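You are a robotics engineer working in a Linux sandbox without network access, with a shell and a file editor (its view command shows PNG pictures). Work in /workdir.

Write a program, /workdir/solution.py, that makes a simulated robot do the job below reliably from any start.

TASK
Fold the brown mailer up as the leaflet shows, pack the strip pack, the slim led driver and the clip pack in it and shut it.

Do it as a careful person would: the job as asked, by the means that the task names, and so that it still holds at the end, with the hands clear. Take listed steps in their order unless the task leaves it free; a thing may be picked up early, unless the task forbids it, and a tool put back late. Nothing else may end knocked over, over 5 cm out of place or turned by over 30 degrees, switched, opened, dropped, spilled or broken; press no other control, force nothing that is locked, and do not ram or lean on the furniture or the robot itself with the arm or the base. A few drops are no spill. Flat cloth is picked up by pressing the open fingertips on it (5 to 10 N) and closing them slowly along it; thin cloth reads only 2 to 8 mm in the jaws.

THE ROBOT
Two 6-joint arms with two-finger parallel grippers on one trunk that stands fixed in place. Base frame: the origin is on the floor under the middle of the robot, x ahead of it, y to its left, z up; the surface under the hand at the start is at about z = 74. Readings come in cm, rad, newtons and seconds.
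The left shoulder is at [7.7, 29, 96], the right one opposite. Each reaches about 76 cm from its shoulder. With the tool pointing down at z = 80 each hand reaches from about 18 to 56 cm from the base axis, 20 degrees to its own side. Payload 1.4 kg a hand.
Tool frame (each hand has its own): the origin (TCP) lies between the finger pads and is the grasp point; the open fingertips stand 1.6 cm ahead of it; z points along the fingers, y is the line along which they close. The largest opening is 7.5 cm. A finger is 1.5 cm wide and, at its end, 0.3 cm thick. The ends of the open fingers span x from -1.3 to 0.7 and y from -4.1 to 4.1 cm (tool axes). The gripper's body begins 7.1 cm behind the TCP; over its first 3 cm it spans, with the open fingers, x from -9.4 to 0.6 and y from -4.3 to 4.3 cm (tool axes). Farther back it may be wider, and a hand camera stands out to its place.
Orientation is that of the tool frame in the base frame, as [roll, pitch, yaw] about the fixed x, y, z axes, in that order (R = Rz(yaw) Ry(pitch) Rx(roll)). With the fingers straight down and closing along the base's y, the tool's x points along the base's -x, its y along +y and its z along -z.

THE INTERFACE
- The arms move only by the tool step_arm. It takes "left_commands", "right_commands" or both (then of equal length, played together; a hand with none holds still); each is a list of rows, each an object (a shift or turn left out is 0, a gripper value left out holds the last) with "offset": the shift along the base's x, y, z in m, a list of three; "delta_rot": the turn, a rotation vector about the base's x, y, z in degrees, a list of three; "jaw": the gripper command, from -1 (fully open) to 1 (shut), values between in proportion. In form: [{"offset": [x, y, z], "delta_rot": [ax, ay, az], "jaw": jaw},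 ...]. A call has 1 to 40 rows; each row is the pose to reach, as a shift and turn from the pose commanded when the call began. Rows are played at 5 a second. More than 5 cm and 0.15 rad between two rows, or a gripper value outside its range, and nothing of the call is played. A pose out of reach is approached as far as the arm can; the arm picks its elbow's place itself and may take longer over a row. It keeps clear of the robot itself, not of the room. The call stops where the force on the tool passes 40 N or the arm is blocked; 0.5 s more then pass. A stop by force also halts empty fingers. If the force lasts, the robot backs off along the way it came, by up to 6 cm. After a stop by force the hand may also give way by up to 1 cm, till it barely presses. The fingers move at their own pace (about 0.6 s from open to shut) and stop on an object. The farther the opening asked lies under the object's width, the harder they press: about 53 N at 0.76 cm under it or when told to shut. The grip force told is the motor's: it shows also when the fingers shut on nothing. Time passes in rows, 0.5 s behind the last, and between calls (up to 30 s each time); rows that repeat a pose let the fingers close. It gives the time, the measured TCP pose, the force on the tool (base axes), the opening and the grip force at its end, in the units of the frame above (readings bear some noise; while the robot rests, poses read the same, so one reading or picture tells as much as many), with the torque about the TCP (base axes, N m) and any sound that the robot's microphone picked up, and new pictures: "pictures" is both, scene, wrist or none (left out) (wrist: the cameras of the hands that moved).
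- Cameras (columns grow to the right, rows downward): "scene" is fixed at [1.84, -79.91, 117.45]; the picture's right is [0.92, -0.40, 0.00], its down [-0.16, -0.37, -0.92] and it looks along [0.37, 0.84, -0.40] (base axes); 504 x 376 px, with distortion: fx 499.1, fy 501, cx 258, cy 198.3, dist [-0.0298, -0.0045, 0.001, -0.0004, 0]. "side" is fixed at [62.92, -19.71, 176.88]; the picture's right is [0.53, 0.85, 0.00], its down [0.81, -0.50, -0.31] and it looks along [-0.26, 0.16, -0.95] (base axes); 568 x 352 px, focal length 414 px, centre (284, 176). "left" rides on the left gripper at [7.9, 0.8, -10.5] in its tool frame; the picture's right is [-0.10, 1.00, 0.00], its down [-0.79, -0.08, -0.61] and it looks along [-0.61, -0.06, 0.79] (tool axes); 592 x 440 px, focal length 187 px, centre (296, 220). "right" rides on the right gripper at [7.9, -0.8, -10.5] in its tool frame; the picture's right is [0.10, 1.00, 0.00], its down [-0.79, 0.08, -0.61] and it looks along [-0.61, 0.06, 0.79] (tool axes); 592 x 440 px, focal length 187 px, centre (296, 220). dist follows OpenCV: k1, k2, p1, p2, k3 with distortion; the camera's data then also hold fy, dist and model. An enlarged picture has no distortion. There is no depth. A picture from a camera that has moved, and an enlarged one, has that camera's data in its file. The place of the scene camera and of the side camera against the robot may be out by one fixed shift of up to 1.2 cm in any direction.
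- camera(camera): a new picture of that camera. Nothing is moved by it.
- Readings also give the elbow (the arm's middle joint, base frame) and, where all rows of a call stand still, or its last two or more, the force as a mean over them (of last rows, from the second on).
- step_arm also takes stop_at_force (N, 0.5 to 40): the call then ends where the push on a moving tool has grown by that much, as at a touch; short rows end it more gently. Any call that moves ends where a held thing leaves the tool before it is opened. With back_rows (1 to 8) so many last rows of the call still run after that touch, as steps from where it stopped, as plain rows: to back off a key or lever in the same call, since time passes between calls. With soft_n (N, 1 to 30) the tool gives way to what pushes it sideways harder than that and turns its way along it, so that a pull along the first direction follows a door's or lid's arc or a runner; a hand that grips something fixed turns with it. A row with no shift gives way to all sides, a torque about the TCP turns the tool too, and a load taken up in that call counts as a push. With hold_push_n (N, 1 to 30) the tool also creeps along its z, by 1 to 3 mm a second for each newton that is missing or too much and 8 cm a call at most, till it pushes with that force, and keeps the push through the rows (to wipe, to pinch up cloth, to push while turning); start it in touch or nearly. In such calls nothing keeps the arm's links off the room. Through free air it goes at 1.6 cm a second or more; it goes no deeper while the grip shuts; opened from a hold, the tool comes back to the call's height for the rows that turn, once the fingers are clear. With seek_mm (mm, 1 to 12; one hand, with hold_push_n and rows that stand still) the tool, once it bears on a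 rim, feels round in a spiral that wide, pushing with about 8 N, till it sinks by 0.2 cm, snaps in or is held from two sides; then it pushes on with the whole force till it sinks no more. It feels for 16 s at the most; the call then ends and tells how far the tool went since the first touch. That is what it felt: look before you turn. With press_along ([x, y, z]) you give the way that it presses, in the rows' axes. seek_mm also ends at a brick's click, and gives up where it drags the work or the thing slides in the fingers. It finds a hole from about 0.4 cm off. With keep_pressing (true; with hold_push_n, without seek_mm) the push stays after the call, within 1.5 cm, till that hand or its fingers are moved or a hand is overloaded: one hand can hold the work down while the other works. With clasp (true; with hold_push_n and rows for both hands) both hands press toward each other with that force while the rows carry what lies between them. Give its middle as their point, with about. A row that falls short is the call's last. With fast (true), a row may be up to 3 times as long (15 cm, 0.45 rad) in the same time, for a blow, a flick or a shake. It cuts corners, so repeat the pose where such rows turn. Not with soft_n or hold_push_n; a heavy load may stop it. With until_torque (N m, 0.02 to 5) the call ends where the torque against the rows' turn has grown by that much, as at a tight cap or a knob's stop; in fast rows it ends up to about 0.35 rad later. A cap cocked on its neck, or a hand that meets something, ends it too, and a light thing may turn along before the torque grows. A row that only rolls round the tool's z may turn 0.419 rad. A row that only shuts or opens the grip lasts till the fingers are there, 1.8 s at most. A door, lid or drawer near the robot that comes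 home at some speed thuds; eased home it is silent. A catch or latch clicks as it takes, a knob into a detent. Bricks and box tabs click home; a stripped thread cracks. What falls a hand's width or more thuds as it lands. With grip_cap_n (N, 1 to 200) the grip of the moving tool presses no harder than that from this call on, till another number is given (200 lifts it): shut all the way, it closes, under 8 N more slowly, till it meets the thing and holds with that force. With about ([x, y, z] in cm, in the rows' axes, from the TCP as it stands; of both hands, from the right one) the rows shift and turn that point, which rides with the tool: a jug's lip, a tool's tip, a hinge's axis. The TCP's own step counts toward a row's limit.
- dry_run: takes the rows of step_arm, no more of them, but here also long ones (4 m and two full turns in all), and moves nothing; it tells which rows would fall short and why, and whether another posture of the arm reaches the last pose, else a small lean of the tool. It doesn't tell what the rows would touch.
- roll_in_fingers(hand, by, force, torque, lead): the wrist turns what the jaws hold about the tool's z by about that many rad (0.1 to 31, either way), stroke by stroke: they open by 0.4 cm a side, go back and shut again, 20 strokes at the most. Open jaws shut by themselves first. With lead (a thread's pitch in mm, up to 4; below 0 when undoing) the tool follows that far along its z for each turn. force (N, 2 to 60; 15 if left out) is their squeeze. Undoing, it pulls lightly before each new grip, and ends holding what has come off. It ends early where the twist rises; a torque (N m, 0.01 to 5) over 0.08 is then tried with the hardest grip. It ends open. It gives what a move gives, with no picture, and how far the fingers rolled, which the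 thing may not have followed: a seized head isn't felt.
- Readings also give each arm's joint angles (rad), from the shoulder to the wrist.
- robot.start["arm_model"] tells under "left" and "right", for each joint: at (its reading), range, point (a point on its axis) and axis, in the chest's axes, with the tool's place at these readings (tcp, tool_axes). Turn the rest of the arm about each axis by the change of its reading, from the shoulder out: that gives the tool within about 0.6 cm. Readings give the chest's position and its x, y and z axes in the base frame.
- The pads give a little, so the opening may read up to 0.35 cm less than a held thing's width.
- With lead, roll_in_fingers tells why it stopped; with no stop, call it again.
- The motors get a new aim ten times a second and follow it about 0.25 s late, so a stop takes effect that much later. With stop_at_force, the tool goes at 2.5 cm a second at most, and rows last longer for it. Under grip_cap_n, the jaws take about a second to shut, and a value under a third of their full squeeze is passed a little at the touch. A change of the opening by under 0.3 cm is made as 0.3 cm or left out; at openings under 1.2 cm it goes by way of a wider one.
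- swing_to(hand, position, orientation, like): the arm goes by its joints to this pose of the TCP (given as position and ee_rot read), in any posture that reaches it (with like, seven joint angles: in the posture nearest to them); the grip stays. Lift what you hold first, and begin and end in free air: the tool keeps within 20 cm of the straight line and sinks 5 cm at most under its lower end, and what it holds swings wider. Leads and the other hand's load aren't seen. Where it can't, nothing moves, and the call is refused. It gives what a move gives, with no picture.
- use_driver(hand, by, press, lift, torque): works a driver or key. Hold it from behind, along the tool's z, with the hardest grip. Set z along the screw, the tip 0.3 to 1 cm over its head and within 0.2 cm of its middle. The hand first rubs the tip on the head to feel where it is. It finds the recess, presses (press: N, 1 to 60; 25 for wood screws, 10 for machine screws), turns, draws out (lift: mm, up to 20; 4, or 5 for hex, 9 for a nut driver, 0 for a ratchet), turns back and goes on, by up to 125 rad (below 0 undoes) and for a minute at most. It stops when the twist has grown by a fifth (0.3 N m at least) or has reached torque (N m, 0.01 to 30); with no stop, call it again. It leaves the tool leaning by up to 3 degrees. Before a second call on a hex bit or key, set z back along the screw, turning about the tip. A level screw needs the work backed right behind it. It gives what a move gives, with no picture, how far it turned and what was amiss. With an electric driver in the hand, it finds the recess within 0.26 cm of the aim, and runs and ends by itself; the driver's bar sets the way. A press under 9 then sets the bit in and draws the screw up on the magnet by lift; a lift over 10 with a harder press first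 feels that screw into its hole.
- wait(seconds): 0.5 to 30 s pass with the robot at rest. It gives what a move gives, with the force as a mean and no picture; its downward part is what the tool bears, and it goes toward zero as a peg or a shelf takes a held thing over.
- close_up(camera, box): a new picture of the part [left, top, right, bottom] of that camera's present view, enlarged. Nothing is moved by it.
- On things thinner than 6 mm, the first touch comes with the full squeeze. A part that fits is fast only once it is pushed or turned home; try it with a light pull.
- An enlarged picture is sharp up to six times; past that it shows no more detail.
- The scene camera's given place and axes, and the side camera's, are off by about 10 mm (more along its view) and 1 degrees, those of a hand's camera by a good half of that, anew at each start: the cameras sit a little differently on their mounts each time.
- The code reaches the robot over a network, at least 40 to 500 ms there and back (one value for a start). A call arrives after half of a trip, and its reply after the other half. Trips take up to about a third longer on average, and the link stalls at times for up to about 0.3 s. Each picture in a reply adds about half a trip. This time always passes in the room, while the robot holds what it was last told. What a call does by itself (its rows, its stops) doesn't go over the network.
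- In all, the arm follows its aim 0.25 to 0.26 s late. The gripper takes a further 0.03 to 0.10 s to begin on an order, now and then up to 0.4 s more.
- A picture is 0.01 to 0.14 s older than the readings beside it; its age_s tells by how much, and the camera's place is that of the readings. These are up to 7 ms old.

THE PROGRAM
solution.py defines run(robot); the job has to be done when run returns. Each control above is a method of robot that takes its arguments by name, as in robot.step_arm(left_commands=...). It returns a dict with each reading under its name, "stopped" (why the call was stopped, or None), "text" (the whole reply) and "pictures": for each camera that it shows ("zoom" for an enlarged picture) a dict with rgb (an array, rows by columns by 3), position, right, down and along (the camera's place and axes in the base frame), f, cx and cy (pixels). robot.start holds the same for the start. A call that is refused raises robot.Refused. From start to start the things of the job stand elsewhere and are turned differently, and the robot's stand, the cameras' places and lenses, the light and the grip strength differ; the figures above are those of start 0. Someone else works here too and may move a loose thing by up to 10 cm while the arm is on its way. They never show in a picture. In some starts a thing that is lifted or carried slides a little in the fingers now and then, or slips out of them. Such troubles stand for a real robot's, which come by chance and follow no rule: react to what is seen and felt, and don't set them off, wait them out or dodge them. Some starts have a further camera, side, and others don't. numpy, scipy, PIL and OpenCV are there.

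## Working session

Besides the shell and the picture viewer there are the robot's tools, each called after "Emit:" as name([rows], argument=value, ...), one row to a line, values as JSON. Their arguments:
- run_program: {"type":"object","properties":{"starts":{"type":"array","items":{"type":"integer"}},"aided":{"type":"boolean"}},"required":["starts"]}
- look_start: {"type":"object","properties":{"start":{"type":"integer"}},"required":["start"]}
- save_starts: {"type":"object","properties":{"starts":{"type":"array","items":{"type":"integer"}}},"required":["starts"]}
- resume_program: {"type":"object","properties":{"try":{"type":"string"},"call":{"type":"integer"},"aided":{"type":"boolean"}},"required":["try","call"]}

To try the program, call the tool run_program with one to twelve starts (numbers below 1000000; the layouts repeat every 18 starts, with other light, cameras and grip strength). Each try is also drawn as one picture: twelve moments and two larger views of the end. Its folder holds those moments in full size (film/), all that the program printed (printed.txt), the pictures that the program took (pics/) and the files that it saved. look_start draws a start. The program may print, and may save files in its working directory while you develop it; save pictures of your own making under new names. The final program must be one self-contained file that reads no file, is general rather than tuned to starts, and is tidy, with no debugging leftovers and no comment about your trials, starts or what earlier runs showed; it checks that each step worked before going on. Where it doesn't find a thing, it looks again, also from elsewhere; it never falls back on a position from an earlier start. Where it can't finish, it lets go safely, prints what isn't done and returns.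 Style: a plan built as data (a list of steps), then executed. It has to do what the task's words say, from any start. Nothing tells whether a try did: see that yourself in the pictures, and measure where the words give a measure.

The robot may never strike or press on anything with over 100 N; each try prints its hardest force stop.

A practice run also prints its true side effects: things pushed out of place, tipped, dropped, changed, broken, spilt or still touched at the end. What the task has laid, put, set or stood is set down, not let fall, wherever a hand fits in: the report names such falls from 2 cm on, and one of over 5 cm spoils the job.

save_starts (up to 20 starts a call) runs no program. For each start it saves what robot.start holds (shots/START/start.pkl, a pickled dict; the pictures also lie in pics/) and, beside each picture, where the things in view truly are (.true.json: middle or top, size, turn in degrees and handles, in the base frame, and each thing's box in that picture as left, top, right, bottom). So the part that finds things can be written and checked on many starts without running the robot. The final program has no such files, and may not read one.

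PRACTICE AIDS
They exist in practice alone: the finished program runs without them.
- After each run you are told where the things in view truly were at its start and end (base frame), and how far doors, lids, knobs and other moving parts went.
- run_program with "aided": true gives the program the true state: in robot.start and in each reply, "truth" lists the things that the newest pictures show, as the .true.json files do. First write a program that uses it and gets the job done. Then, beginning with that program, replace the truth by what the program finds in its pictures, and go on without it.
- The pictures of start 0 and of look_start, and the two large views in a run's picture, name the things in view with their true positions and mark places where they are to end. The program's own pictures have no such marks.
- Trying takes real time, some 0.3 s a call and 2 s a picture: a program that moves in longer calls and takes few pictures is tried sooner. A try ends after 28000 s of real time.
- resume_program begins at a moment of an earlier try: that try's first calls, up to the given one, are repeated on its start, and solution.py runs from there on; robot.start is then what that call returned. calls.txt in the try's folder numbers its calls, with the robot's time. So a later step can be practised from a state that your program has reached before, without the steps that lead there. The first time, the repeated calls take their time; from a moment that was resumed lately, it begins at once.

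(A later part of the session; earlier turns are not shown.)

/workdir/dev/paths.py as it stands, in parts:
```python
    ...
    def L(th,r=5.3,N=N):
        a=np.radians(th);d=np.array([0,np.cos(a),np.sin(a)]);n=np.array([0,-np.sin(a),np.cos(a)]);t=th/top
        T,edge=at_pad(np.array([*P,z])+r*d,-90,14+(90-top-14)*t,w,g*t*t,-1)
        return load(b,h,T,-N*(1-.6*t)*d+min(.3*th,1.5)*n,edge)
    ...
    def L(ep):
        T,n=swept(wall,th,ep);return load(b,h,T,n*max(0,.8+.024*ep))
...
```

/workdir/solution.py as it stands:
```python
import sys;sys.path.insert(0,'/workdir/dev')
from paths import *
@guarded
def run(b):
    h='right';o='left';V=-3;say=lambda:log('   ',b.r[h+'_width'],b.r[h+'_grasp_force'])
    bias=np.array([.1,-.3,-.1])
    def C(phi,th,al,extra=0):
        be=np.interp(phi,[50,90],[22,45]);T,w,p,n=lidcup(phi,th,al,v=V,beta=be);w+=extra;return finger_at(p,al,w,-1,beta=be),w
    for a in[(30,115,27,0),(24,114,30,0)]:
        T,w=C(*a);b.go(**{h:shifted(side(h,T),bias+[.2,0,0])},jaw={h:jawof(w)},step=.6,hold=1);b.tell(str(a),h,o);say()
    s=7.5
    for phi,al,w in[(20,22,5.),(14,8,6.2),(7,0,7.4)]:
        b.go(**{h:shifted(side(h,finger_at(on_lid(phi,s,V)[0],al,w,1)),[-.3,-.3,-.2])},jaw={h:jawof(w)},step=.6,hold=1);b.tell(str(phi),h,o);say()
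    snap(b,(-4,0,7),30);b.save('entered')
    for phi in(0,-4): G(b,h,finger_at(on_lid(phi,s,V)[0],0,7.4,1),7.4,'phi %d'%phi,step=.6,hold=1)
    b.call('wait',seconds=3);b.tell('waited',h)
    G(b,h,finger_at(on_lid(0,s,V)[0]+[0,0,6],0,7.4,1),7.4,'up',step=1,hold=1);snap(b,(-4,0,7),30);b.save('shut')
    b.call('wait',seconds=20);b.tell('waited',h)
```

View /workdir/tmp/a.png

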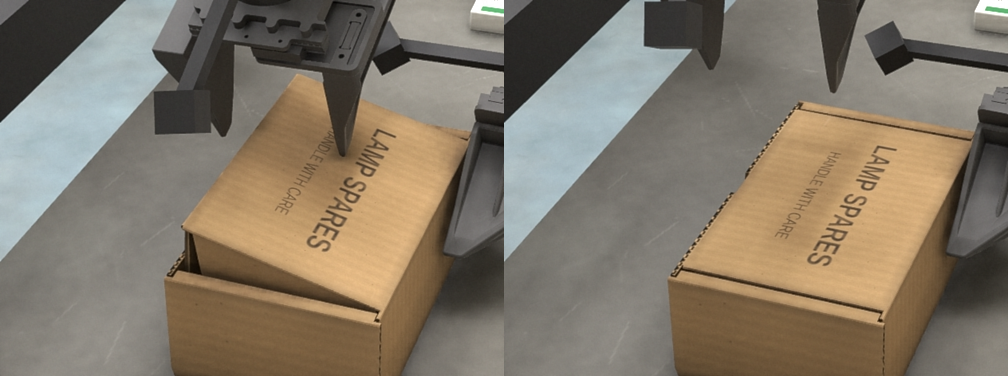

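```bash
cd /workdir
cat > dev/lastdefs.py <<'E'
import ast,sys
src=open(sys.argv[1]).read();t=ast.parse(src);L=src.splitlines();last={}
skip=set(sys.argv[2:])
for n in t.body:
    key=n.name if isinstance(n,(ast.FunctionDef,ast.ClassDef)) else id(n)
    last[key]=n
for k,n in sorted(last.items(),key=lambda a:a[1].lineno):
    if k in skip: continue
    print('\n'.join(L[n.lineno-1:n.end_lineno]))
E
python3 dev/lastdefs.py dev/paths.py wedge on_ear pad at_pad catch fear pinchF lift_ear on_lid lidcup finger_at backstop servo lidaxes guarded snap behind2 swept
```

```text
from rig import *
from card import frames
FL=pose([0,0,TH/2])
def panel(name,**ang): return frames(FL,{k.replace('_',' '):v for k,v in ang.items()})[name]
MIR=np.diag([1.,-1,1,1])
def side(h,T): return T if h=='left' else MIR@T@MIR
def ear(th,ep): return frames(FL,{'back':th,'left back ear':ep})['left back ear']
def thin(th,ep,d=2.6,u=9.3,g=0,back=0):
    g=np.radians(g);return ear(th,ep)@tool([u,9.49+d,0],[-np.sin(g),-np.cos(g),0],[-np.cos(g),np.sin(g),0])@pose([0,0,-back])
def pinch(th,ep,g=40,r=4.8,d=1.8,back=0):
    g=np.radians(g);return ear(th,ep)@tool([5.9+r,9.49+d,0],[-np.sin(g),-np.cos(g),0],[np.cos(g),-np.sin(g),0])@pose([0,0,-back])
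def holder(u,v,z,az=-50,tilt=18,x=90): return tool([u,v,z],lean(az,tilt),hz(x))
def other(h): return 'right' if h=='left' else 'left'
def press(b,h,u,v,depth=.8,**k):
    H=lambda z:side(h,holder(u,v,z,**k))
    b.go(**{h:[H(9),H(1)]},jaw={h:1},step=3);b.go(**{h:H(-depth)},step=1);b.tell('hold',h)
def G(b,h,poses,w=None,tag=None,**k):
    if np.ndim(poses)==2: poses=[poses]
    if w is not None: k['jaw']={h:jawof(np.array(w,float))}
    r=b.go(**{h:[side(h,T) for T in poses]},**k)
    if tag: b.tell(tag,h)
    return r
def rel(b,x,y,az): return inv(b.W())@pose([x,y,74],rot([0,0,np.radians(az)]))
KQ=np.array([330,340,320,15,14,10.5])*100
def load(b,h,T,F,at=END):
    """the aim that makes the tool, lying at T, exert the force F at its point at (left-hand terms)"""
    W=b.W();A=W@side(h,T);F=W[:3,:3]@(np.array(F,float)*[1,SIDE[h],1]);q=ik(h,A);_,ps,ax=fk(h,q,True)
    p=apply(A,np.array(at)*[1,SIDE[h],1])
    return side(h,inv(W)@fk(h,q+np.cross(ax,p-ps)@F/KQ))
def bear(b,h,H,F=(0,0,-27)):
    """H(z): holder pose with its tip at height z"""
    G(b,h,[H(.3),load(b,h,H(.15),[0,0,-8]),load(b,h,H(.15),F)],step=1,hold=1);b.tell('bear',h)
def pry(b,h,P,az,R,top,x=180,N=9,w=2.,tilt=50,k=.07):
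    """friction lift (left-hand terms); P: point of the hinge, az: outward direction, R: reach of the panel; k: N per degree"""
    e=hz(az);P=np.array([*P,.135]);s=-np.sign(frame(lean(az+180,tilt),hz(x))[2,1]);edge=[.08,s*w/2,1.6]
    def at(th,N,r=R,lift=1):
        z=lean(az+180,tilt-max(0,th-20));a=np.radians(th)
        d=e*np.cos(a)+UP*np.sin(a);n=UP*np.cos(a)-e*np.sin(a)
        return load(b,h,tool(P+r*d,z,hz(x),edge),-N*d+lift*k*max(th,0)*n,edge)
    F=lambda p:lower(p,lean(az+180,tilt),hz(x),w)
    G(b,h,[F(P+(R+1.5)*e+5*UP)],w,step=4)
    G(b,h,[F(P+(R+.8)*e+.7*UP),F(P+(R+.8)*e-.2*UP)],step=1.5)
    G(b,h,[F(P+(R-.3)*e-.15*UP),at(-6,N)],step=.3,tag='push')
    G(b,h,[at(th,N) for th in range(0,top+1,5)],step=.4,tag='top')
    G(b,h,[at(top-15,0,R,0),at(top-20,0,R+1.5,0)],step=.5,tag='off')
def grip(wall,th,ep,g,r,d,cam,back=0,off=0):
    """pose on the left ear of a wall; cam=1: camera toward the wall's top"""
    s=1 if wall=='back' else -1;up=np.array([s,0,0.]);out=np.array([0,1.,0]);g=np.radians(g)
    F=frames(FL,{wall:th,'left %s ear'%wall:ep})['left %s ear'%wall]
    return F@tool([s*(5.9+r),9.49+d,off],-np.sin(g)*up-np.cos(g)*out,cam*(np.cos(g)*up-np.sin(g)*out),[0,0,0])@pose([0,0,-back])
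def earframe(wall,th,ep): return frames(FL,{wall:th,'left %s ear'%wall:ep})['left %s ear'%wall]
def sweep(wall,th,ep,az,tilt,x,rho=4.5,r=1.4,off=.35):
    s=1 if wall=='back' else -1;F=earframe(wall,th,ep)
    return tool(apply(F,[s*(5.9+r),9.49+rho,-off]),lean(az,tilt),hz(x)),F[:3,2]
SWEEP={'back':([-30,20,60,100,135,165],[[-90,38,200,2.4],[-90,38,215,2.2],[-88,36,242,1.6],[-65,33,250,1.4],[-54,35,258,1.4],[-41,41,258,1.4]]),
       'front':([-30,20,60,100,135,165],[[-70,34,240,2.2],[-70,34,240,2.0],[-80,32,250,1.6],[-86,27,255,1.4],[-92,27,255,1.4],[-100,25,255,1.4]])}
def clamp(back=0,v=6,r=4.2,g=33,th=90):
    """grip on the front wall from above, camera outward"""
    g=np.radians(g);F=frames(FL,{'front':th})['front'];up=np.array([-1.,0,0]);out=np.array([0,1.,0])
    return F@tool([-5.9-r,v,0],-np.cos(g)*up-np.sin(g)*out,np.cos(g)*out-np.sin(g)*up,[0,0,0])@pose([0,0,-back])
def fold_ear(b,h,wall,th,ep0,top=165):
    def L(ep):
        T,n=swept(wall,th,ep);return load(b,h,T,n*max(0,.8+.024*ep))
    S=swept(wall,th,ep0-18)[0]
    G(b,h,[shifted(S,[0,7,6]),shifted(S,[0,3,.5])],0,step=3)
    G(b,h,[S]+[L(e) for e in np.arange(ep0,100,15)],0,wall+' ear half',step=1.3)
    G(b,h,[L(e) for e in np.linspace(110,top,5)],0,wall+' ear top',step=1.2,hold=2)
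    G(b,h,[swept(wall,th,e)[0] for e in (140,115,90,65)]+[shifted(swept(wall,th,65)[0],[0,3,6])],0,wall+' ear off',step=2)
def across(alpha,beta=26):
    """jaws in the v-z plane; alpha: tilt toward -v; beta: forward lean"""
    a,c=np.radians([alpha,beta]);d=np.array([0,-np.sin(a),-np.cos(a)]);U=np.array([1.,0,0])
    return frame(np.cos(c)*d+np.sin(c)*U,-np.cos(c)*U+np.sin(c)*d)
def roller(o,phi,alpha,w,rho=4,u=-1.5):
    F=frames(FL,{'left outer':o,'left top':phi/2,'left inner':phi/2})['left inner'];R=across(alpha)
    p=apply(F,[u,17.21+rho,-.2]);return pose(p-R@[.3,-w/2-.05,1.6],R),F[:3,2]
def cup(phi,rho=4):
    """tilt and opening that put the outer finger on the upright outer wall"""
    alpha=min(50,(180-phi)/2);p=apply(frames(FL,{'left outer':90,'left top':phi/2,'left inner':phi/2})['left inner'],[0,17.21+rho,-.2])
    return alpha,min(7.4,(10.05-p[1])/np.cos(np.radians(alpha)))
def cup_side(b,h):
    def L(oo,phi,al,w,F):
        T,n=roller(oo,phi,al,w);return load(b,h,T,F*n,[.3,-w/2,1.6])
    G(b,h,[L(a,0,50,0,1.2+a/60) for a in(45,60,75,90)],0,'outer',step=1.5,hold=1)
    ws=[2,4.4];P=[L(90,20,50,2,3.5),L(90,40,50,4.4,4)]
    for phi in(60,75,90): al,w=cup(phi);ws.append(w+.4);P.append(L(90,phi,al,w+.4,3))
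    G(b,h,P,ws,'cup',step=1,hold=1)
def roll(b,h,part):
    ws=[cup(p)[1] for p in part];G(b,h,[roller(90,p,*cup(p))[0] for p in part],ws,'roll %d'%part[-1],step=.6,hold=2);log(b.r[h+'_width'],b.r[h+'_grasp_force'])
def lidback(th,back=0,r=16.5,v=6.5):
    return tool(apply(frames(FL,{'back':th})['lid'],[5.9+r,v,-.14]),lean(-80,65),hz(180),[.6,0,1.6])@pose([0,0,-back])
def GG(b,f,args,w=None,tag=None,**k):
    """both hands, mirrored; f(h,*a) gives the pose in left-hand terms"""
    if w is not None: k['jaw']={h:jawof(np.array(w,float)) for h in SIDE}
    r=b.go(**{h:[side(h,f(h,*a)) for a in args] for h in SIDE},**k)
    if tag: b.tell(tag,'left','right')
def tilted(tau): return hinge([5.9,0,.135],[0,np.radians(tau),0])
def airclamp(tau,mis,back=0):
    """clamp on the front wall of the tilted blank; the jaws stand mis degrees steeper than the wall"""
    T=tilted(tau)@clamp(th=0);return hinge(T[:3,3],[0,np.radians(mis),0])@T@pose([0,0,-back])
def need(b,h,lo=.12,hi=1.):
    w=b.r[h+'_width'];log('width',w,b.r[h+'_grasp_force'])
    if not lo<w<hi: raise Short()
def scoop(th,u,z,w):
    """clamp's axes for a wall at th; the lower fingertip's edge at (u, z)"""
    R=clamp(th=th)[:3,:3];return pose(np.array([u,5.2,z])-R@[.08,-np.sign(R[2,1])*w/2,1.6],R)
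def touch_down(b,h,T,F=7,most=3):
    b.go(**{h:shifted(T,[0,0,-most])},step=.25,opts={'stop_at_force':F});b.tell('down',h);return b.now(h)
def settle(b,h,T,n=1,dz=0):
    """aims beyond T (left-hand terms) by what the hand lags"""
    T=side(h,T)
    for i in range(n):
        N,A=b.now(h),b.aim(h);R=T[:3,:3]@N[:3,:3].T;p=A[:3,3]+T[:3,3]-N[:3,3];p[2]=T[2,3]+dz
        b.go(**{h:pose(p,R@A[:3,:3])},step=.6,hold=1)
    b.tell('settled',h);b.held=b.aim(h)
def carry(b,o,x,y,az):
    M=rel(b,x,y,az);A=b.aim(o);b.go(**{o:[shifted(A,[0,0,.4]),shifted(M@A,[0,0,.4]),M@A]},step=1.5,hold=1);b.B=b.B@M;b.tell('carried',o)
def Sq(alpha,w,z,u=-1.5,beta=26):
    R=across(alpha,beta);return pose(np.array([u,10.02,z])-R@[.3,w/2,1.6],R)
def ears2(back=0,u=1.,z=1.2,beta=35):
    """one grip on both ears"""
    return tool([u,9.49,z],lean(0,beta),hz(180))@pose([0,0,-back])
def both_ears(b,h):
    G(b,h,[shifted(ears2(),[-3,7,9]),shifted(ears2(),[0,0,7])],3.5,step=3);G(b,h,ears2(),3.5,'astride',step=1.5,hold=1)
    G(b,h,ears2(),0,'ears',hold=3);log('width',b.r[h+'_width'])
def let_go(b,h,w=3,d=7):
    A=b.now(h);b.go(**{h:A},jaw={h:jawof(w)},hold=2);b.go(**{h:A@pose([0,0,-d])},step=3);b.tell('let go',h)
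def raise_side(b,h):
    o=other(h);A=b.aim(o)
    def L(oo,phi,al,w,F):
        T,n=roller(oo,phi,al,w);return load(b,h,T,F*n,[.3,-w/2,1.6])
    S=lambda v,z:pose(np.array([-2.5,v,z])-across(50)@END,across(50))
    b.go(**{o:shifted(A,[0,0,2.5]),h:side(h,S(27,6))},jaw={h:1},step=3);b.tell('lifted',o)
    G(b,h,[S(26,.9),S(22,.9)],0,'under',step=1.3)
    b.go(**{o:A,h:side(h,roller(18,0,50,0)[0])},step=1)
    G(b,h,[L(a,0,50,0,1.2+a/60) for a in(30,45)],0,'outer',step=1.5)
def behind(th,back=0):
    return tool(apply(frames(FL,{'back':th})['lid'],[23.2,7.2,-.14]),lean(-82,62),hz(180),[.7,0,1.6])@pose([0,0,-back])
def repush(b,h,th0,top=87):
    G(b,h,[shifted(behind(th0-8,7),[-5,2,1]),behind(th0-8,5),behind(th0-8)],0,'behind',step=3)
    G(b,h,[behind(t) for t in(80,top)],0,'up',step=1.2,hold=1)
    G(b,h,[behind(83),behind(81),behind(81,7)],0,'off',step=2)
def astride(z,u=-1): return tool([u,9.5,z],lean(0,26),hz(180))
def lock_side(b,h):
    say=lambda:log(b.r[h+'_width'],b.r[h+'_grasp_force'])
    raise_side(b,h);locate(b);cup_side(b,h);roll(b,h,(105,120,135))
    G(b,h,[Sq(15,4.6,1.6),Sq(8,4.2,1.0)],[4.6,4.2],'deep',step=.5)
    G(b,h,[Sq(2*(w-1),w,1.) for w in(3,2,.9)],[3,2,.9],'squeeze',step=.3);say()
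    G(b,h,Sq(0,.9,1.),0,'shut',hold=1);say()
    G(b,h,Sq(0,.9,1.),3,'open');G(b,h,astride(9),3,'up',step=3)
    P=lambda z:tool([-.5,9.3,z],lean(0,20),hz(180))
    G(b,h,[P(8.5)],0,'over',hold=2);G(b,h,[P(7.3),P(5.9)],0,'press',step=.4,hold=2);G(b,h,P(9),0,'up')
def wingroll(th,gap=.5,s=6.3,rho=4.5,tilt=52,back=89):
    """front fingertip on the wing, rear finger behind the lid; gives pose, opening, the wing's normal"""
    F=frames(FL,{'back':back,'left wing':th});p=apply(F['left wing'],[12.66+s,8.7+rho,-.135-.22*max(0,np.cos(np.radians(th)))])
    rear=apply(F['lid'],[12.66+s,0,-.135])[0]+gap;w=max(0,rear-p[0])
    return tool(p+[w/2,0,0],lean(-90,tilt),UP),w,F['left wing'][:3,2]
def take(b,h,T,w=4,d=7):
    G(b,h,T@pose([0,0,-d]),w,step=3);G(b,h,T,w,step=1.5);G(b,h,T,0,'holds',hold=1);log('width',b.r[h+'_width'])
def tuckgrip(th,g=45,cam=1,v=5.5,d=3.6,back=0,lid=0):
    g=np.radians(g);F=frames(FL,{'back':89,'lid':lid,'tuck':th})['tuck'];up=np.array([1.,0,0]);out=np.array([0,1.,0])
    return F@tool([24.15+d,v,0],-np.cos(g)*up-np.sin(g)*out,cam*(np.cos(g)*out-np.sin(g)*up),[0,0,0])@pose([0,0,-back])
def pinchlid(s=8,v=6.7,back=89): return tool(apply(frames(FL,{'back':back})['lid'],[12.66+s,v,0]),lean(-90,52),UP)
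def fold_wing(b,h):
    def L(th,gap):
        T,w,n=wingroll(th,gap);F=(.42*th+27)*.0049/.045*n
        if th>90: F[0]=0
        return load(b,h,T,F*.7),w
    S=wingroll(-18)[0]
    G(b,h,[shifted(S,[-2,7,5]),shifted(S,[0,4,2]),S],0,'behind wing',step=3)
    for part in([(0,.6),(20,.6),(45,.6)],[(60,.6),(75,.6),(90,.6)],[(105,.4),(120,.2),(135,.1)],[(150,0),(168,0)]):
        P,w=zip(*[L(*a) for a in part]);G(b,h,P,w,'wing %d'%part[-1][0],step=.8,hold=1);log(b.r[h+'_width'],b.r[h+'_grasp_force'])
    G(b,h,wingroll(170,0)[0],0,'shut');log(b.r[h+'_width'],b.r[h+'_grasp_force'])
def off_wing(b,h):
    P,w,_=zip(*[wingroll(t,g) for t,g in((165,.2),(150,.2),(125,.4),(100,.6),(70,.8))]);G(b,h,list(P)+[shifted(P[-1],[0,5,3])],list(w)+[w[-1]],'off',step=1.5)
def on_tuck(phi,th,rho,v,off=.135): 
    F=frames(FL,{'back':89,'lid':91-phi,'tuck':th})['tuck'];return apply(F,[24.15+rho,v,-off]),F[:3,2]
def tucksweep(th,v=3,rho=4.6):
    p,n=on_tuck(91,th,rho,v);return tool(p,lean(-75,45),hz(180),[np.interp(th,[60,120],[.65,.1]),0,1.6]),n
def fold_tuck(b,h,top=115):
    def L(th):
        T,n=tucksweep(th);return load(b,h,T,.7*(.42*th+27)*.0078/.046*n)
    S=tucksweep(-20)[0]
    G(b,h,[shifted(S,[-2,9,3]),shifted(S,[0,5,3]),S],0,'behind tuck',step=3)
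    G(b,h,[L(a) for a in(0,20,40,60)],0,'tuck 60',step=1);G(b,h,[L(a) for a in(80,100,top)],0,'tuck top',step=1,hold=1)
    G(b,h,[tucksweep(a)[0] for a in(100,75,45)]+[shifted(tucksweep(40)[0],[-2,6,5])],0,'off',step=1.5)
```

```bash
cd /workdir && for r in 024 027 051 054 057 061 063 064 065; do echo "#### $r"; tail -n +5 runs/${r}_start2/solution.py; done
```

```text
#### 024
    b.go(left=tool([5,18,10],lean(-90,20),hz(180)),right=side('right',holder(-2.5,3,9)),step=4)
    press(b,o,-2.5,3)
    pry(b,h,(9.3,s*9.49),90*s,5.56,45)
    z=lean(-90,45);L=lambda th,r:lower(arc((9.3,9.49),90,th,r,.14),z,hz(180),2)
    G(b,h,[L(20,7.5),L(6,6.8),L(7,4.8),L(25,4.6),L(43,4.4),L(43,2.6)],step=1,tag='under')
    G(b,h,thin(0,45),0,'grip',hold=4,step=.3);log(b.r[h+'_width'])
    rise(b,o,12)
    M=rel(b,37,0,0)
    b.go(**{h:[blend(np.eye(4),M,t)@side(h,thin(55*t,45-5*t)) for t in (.25,.5,.75,1)]},step=1.5,hold=1);b.tell('raised',h);locate(b)
    press(b,o,-2.5,3)
    G(b,h,[thin(35,40),thin(20,35)],step=1.5)
    G(b,h,thin(20,35),3,hold=3);G(b,h,thin(20,30,d=8),3,'released',step=2)
    b.save('P1')
#### 027
    h='left';o=other(h);s=SIDE[h];locate(b)
    T=lambda th,ep,back=0:thin(th,ep,2,9,22,back)
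    P=lambda th,ep,back=0:pinch(th,ep,46,3.7,2.1,back)
    G(b,h,[T(19,24,6),T(19,26,2.5),T(19,36,0)],3,'in',step=1.2)
    G(b,h,T(19,36),0,'grip',hold=3);log(b.r[h+'_width'])
    rise(b,o,10)
    G(b,o,[holder(-2,20,12),P(68,0,9)],3,step=4)
    G(b,h,[T(30,42),T(45,42),T(60,42),T(73,42)],0,'raised',step=1,hold=1)
    G(b,o,[P(68,0,4),P(68,0)],3,'in',step=1.2)
    G(b,o,P(68,0),0,'pinch',hold=3);log(b.r[o+'_width'])
    snap(b)
    G(b,h,T(70,35),3,hold=3);G(b,h,T(70,30,7),3,'released',step=2)
    G(b,o,P(92,0),0,'up',step=1,hold=1);locate(b)
    G(b,h,[P(90,15,8),P(90,15,2),P(90,10,0)],4,'in',step=2)
    G(b,h,P(90,5),0,'pinch',hold=3);log(b.r[h+'_width'])
    b.save('both')
    M=rel(b,45,0,0);b.go(**{k:M@side(k,P(92,0)) for k in SIDE},step=1.5,hold=1);b.tell('moved',h,o);locate(b)
    for th,ep in((110,-8),(130,-20),(150,-30),(175,-40),(150,-30),(120,-10),(92,0)): b.go(**{k:side(k,P(th,ep)) for k in SIDE},step=1);b.tell('wall %d'%th,h,o)
    b.go(**{k:side(k,P(92,0)) for k in SIDE},jaw={k:jawof(3) for k in SIDE},hold=3);b.go(**{k:side(k,P(92,0,7)) for k in SIDE});b.tell('released')
    b.save('back done')
#### 051
    h='left';o=other(h);s=SIDE[h];b.n=42
    P=lambda th,ep,back=0:pinch(th,ep,46,3.7,2.1,back)
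    M=rel(b,46.5,0,0);b.go(**{k:M@side(k,P(92,0)) for k in SIDE},step=1.5,hold=1);b.tell('moved',h,o);locate(b)
    L=lambda k,th,ep,F:load(b,k,P(th,ep),F*panel('back',back=th)[:3,2],[0,0,0])
    GG(b,L,[(110,-15,4),(130,-40,5),(150,-62,7)],0,'150',step=1)
    for F in(10,16,22): GG(b,L,[(164,-80,F)],0,'deep %d'%F,step=1,hold=2)
    GG(b,L,[(150,-62,3),(130,-40,2),(110,-15,1),(92,0,0),(90,12,0)],0,'back up',step=1,hold=1)
    GG(b,lambda k,bk:P(90,5,bk),[(0,)],3,hold=2)
    GG(b,lambda k,bk:P(90,5,bk),[(7,)],3,'released');locate(b)
    b.save('back done')
#### 054
    h='left';o=other(h);s=SIDE[h];b.n=48
    P=lambda th,ep,back=0:pinch(th,ep,46,3.7,2.1,back)
    b.B=pose([46.3,.09,74+TH/2],rot([0,0,np.radians(-.7)]));b.cmd={k:b.cal[k].told(b.W()@side(k,P(90,12))) for k in SIDE}
    M=rel(b,44.5,-1.5,-8);b.go(**{k:M@side(k,P(88,4)) for k in SIDE},step=1.5,hold=1);b.B=b.B@M
    G(b,h,P(88,4),3,hold=2);G(b,h,[P(88,4,4.5)],3,'free',step=2);locate(b)
    G(b,o,[P(75,2),P(63,0)],0,'tilted',step=1,hold=1)
    A=lambda bk:airclamp(23,28,bk)
    G(b,h,[tool([0,22,19],lean(-80,30),hz(180)),shifted(A(4),[0,4,5])],5,'round',step=4)
    G(b,h,[A(4),A(0)],5,'in',step=1.5);snap(b)
    G(b,h,A(0),0,'clamp',hold=2);log(b.r[h+'_width'])
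    G(b,o,P(63,0),3,hold=2);G(b,o,[P(63,0,5),shifted(P(63,0,5),[-3,3,6])],3,'free',step=2)
    G(b,h,[tilted(t)@clamp(th=a) for t,a in((20,35),(12,55),(4,75),(0,92))],0,'upright',step=1.2,hold=1);locate(b);snap(b)
    G(b,h,clamp(),0);b.save('clamped')
    carry(b,h,40,0,0);locate(b)
    fold_ear(b,o,'back',b.angles().get('back wall',88),-4)
    fold_ear(b,o,'front',90,0)
    b.tell('',h);b.save('right ears')
#### 057
    h='left';o=other(h);s=SIDE[h];b.n=52
    P=lambda th,ep,back=0:pinch(th,ep,46,3.7,2.1,back)
    b.B=pose([44.57,-1.38,74+TH/2],rot([0,0,np.radians(-8.4)]));b.cmd={o:b.cal[o].told(b.W()@side(o,P(63,0))),h:b.at(h)}
    G(b,h,[tool([-2,20,17],lean(-80,30),hz(180)),shifted(scoop(56,-13,8,5),[0,3,0])],5,'round',step=4)
    G(b,h,[scoop(56,-13.8,4,5),scoop(55,-13.4,.8,5),scoop(50,-10,.7,5)],5,'under',step=1.2)
    G(b,h,[scoop(50,-9.6,2.5,5),scoop(50,-9.6,2.5,2.5),scoop(50,-8.4,2.9,.3)],[5,2.5,0],'clamp',step=.4,hold=3);need(b,h)
    G(b,o,P(63,0),3,hold=2);G(b,o,[P(63,0,5),shifted(P(63,0,5),[-3,3,6])],3,'free',step=2)
    G(b,h,[shifted(clamp(th=a),[0,0,1]) for a in(60,75,94)],0,'upright',step=1.2,hold=1)
    need(b,h);touch_down(b,h,side(h,shifted(clamp(th=94),[0,0,1])));log(fmt(b.now(h)[:3,3]),fmt(clamp()[:3,3]))
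    locate(b);carry(b,h,40,0,0);locate(b);C=clamp();C[2,3]=b.now(h)[2,3];settle(b,h,C,1,-.2);locate(b)
    b.save('clamped')
    fold_ear(b,o,'back',b.angles().get('back wall',72),-4)
    fold_ear(b,o,'front',90,0);locate(b)
    G(b,o,clamp(7),4,step=3);G(b,o,clamp(),4,'in',step=1.5);G(b,o,clamp(),0,'clamp',hold=2);need(b,o)
    A=b.now(h);b.go(**{h:A},jaw={h:jawof(3)},hold=2);b.go(**{h:A@pose([0,0,-7])},step=3)
    settle(b,o,clamp(),1,-.3);locate(b);b.save('swapped')
    fold_ear(b,h,'back',b.angles().get('back wall',72),-4)
    fold_ear(b,h,'front',90,0);locate(b)
    b.tell('',o);snap(b);b.save('ears')
#### 061
    o='left';h=other(o)
    say=lambda:log(b.r[h+'_width'],b.r[h+'_grasp_force'])
    locate(b);repush(b,o,72);locate(b);both_ears(b,o);let_go(b,h);locate(b);b.save('ears held')
    raise_side(b,h);locate(b)
    cup_side(b,h)
    roll(b,h,(105,120,135))
    G(b,h,[Sq(15,4.6,1.6),Sq(8,4.2,1.0)],[4.6,4.2],'deep',step=.5,hold=2);say();b.save('deep')
    for w in(2.5,1.8,1.1):
        G(b,h,Sq(2*(w-1),w,1.),w,'w %.1f'%w,step=.3,hold=3);say()
    G(b,h,Sq(0,1.1,.4),1.1,'down',hold=3,step=.3);say()
    G(b,h,Sq(0,1,1.),1.5,'ease',hold=4);G(b,h,Sq(0,1,1.),3,'open',hold=4);G(b,h,Sq(0,1,9.),3,'up');snap(b,(0,-6,4));b.save('right side')
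#### 063
    o='left';h=other(o)
    say=lambda:log(b.r[h+'_width'],b.r[h+'_grasp_force'])
    locate(b)
    Q=lambda z:tool([-1,9.5,z],lean(0,26),hz(180))
    G(b,h,[Q(8),Q(1)],3,'astride',hold=1)
    for w in(1.3,.9,.6,.2): G(b,h,Q(1),w,'w %.1f'%w,hold=4);say()
    G(b,h,Q(.4),.2,'down',hold=3,step=.3);say()
    G(b,h,Q(1),3,'open',hold=3);G(b,h,Q(9),3,'up');b.save('squeezed')
    P=lambda z:tool([-.5,9.3,z],lean(0,20),hz(180))
    G(b,h,[P(9)],0,'over',hold=2)
    for z in(7.,6.5,6.): G(b,h,P(z),0,'z %.1f'%z,step=.3,hold=2)
    G(b,h,P(9),0,'up',hold=2);b.save('pressed')
    let_go(b,o);snap(b,(0,-6,4))
#### 064
    h='left';o=other(h)
    locate(b)
    G(b,o,astride(9),3,hold=1);G(b,o,astride(3),3);G(b,o,astride(3),0,'holds',hold=1);log(b.r[o+'_width'])
    let_go(b,h);locate(b)
    lock_side(b,h);let_go(b,o,3,8);locate(b);snap(b,(0,0,4));b.save('both sides')
#### 065
    L,R='left','right'
    locate(b)
    G(b,R,shifted(pinchlid()@pose([0,0,-10]),[-8,3,2]),5,step=3)
    take(b,R,pinchlid(),5,10)
    fold_wing(b,L);locate(b)
    let_go(b,R,4,9)
    fold_wing(b,R);off_wing(b,R)
    fold_tuck(b,R)
    off_wing(b,L);locate(b);snap(b,(0,0,10));b.save('flaps')
```

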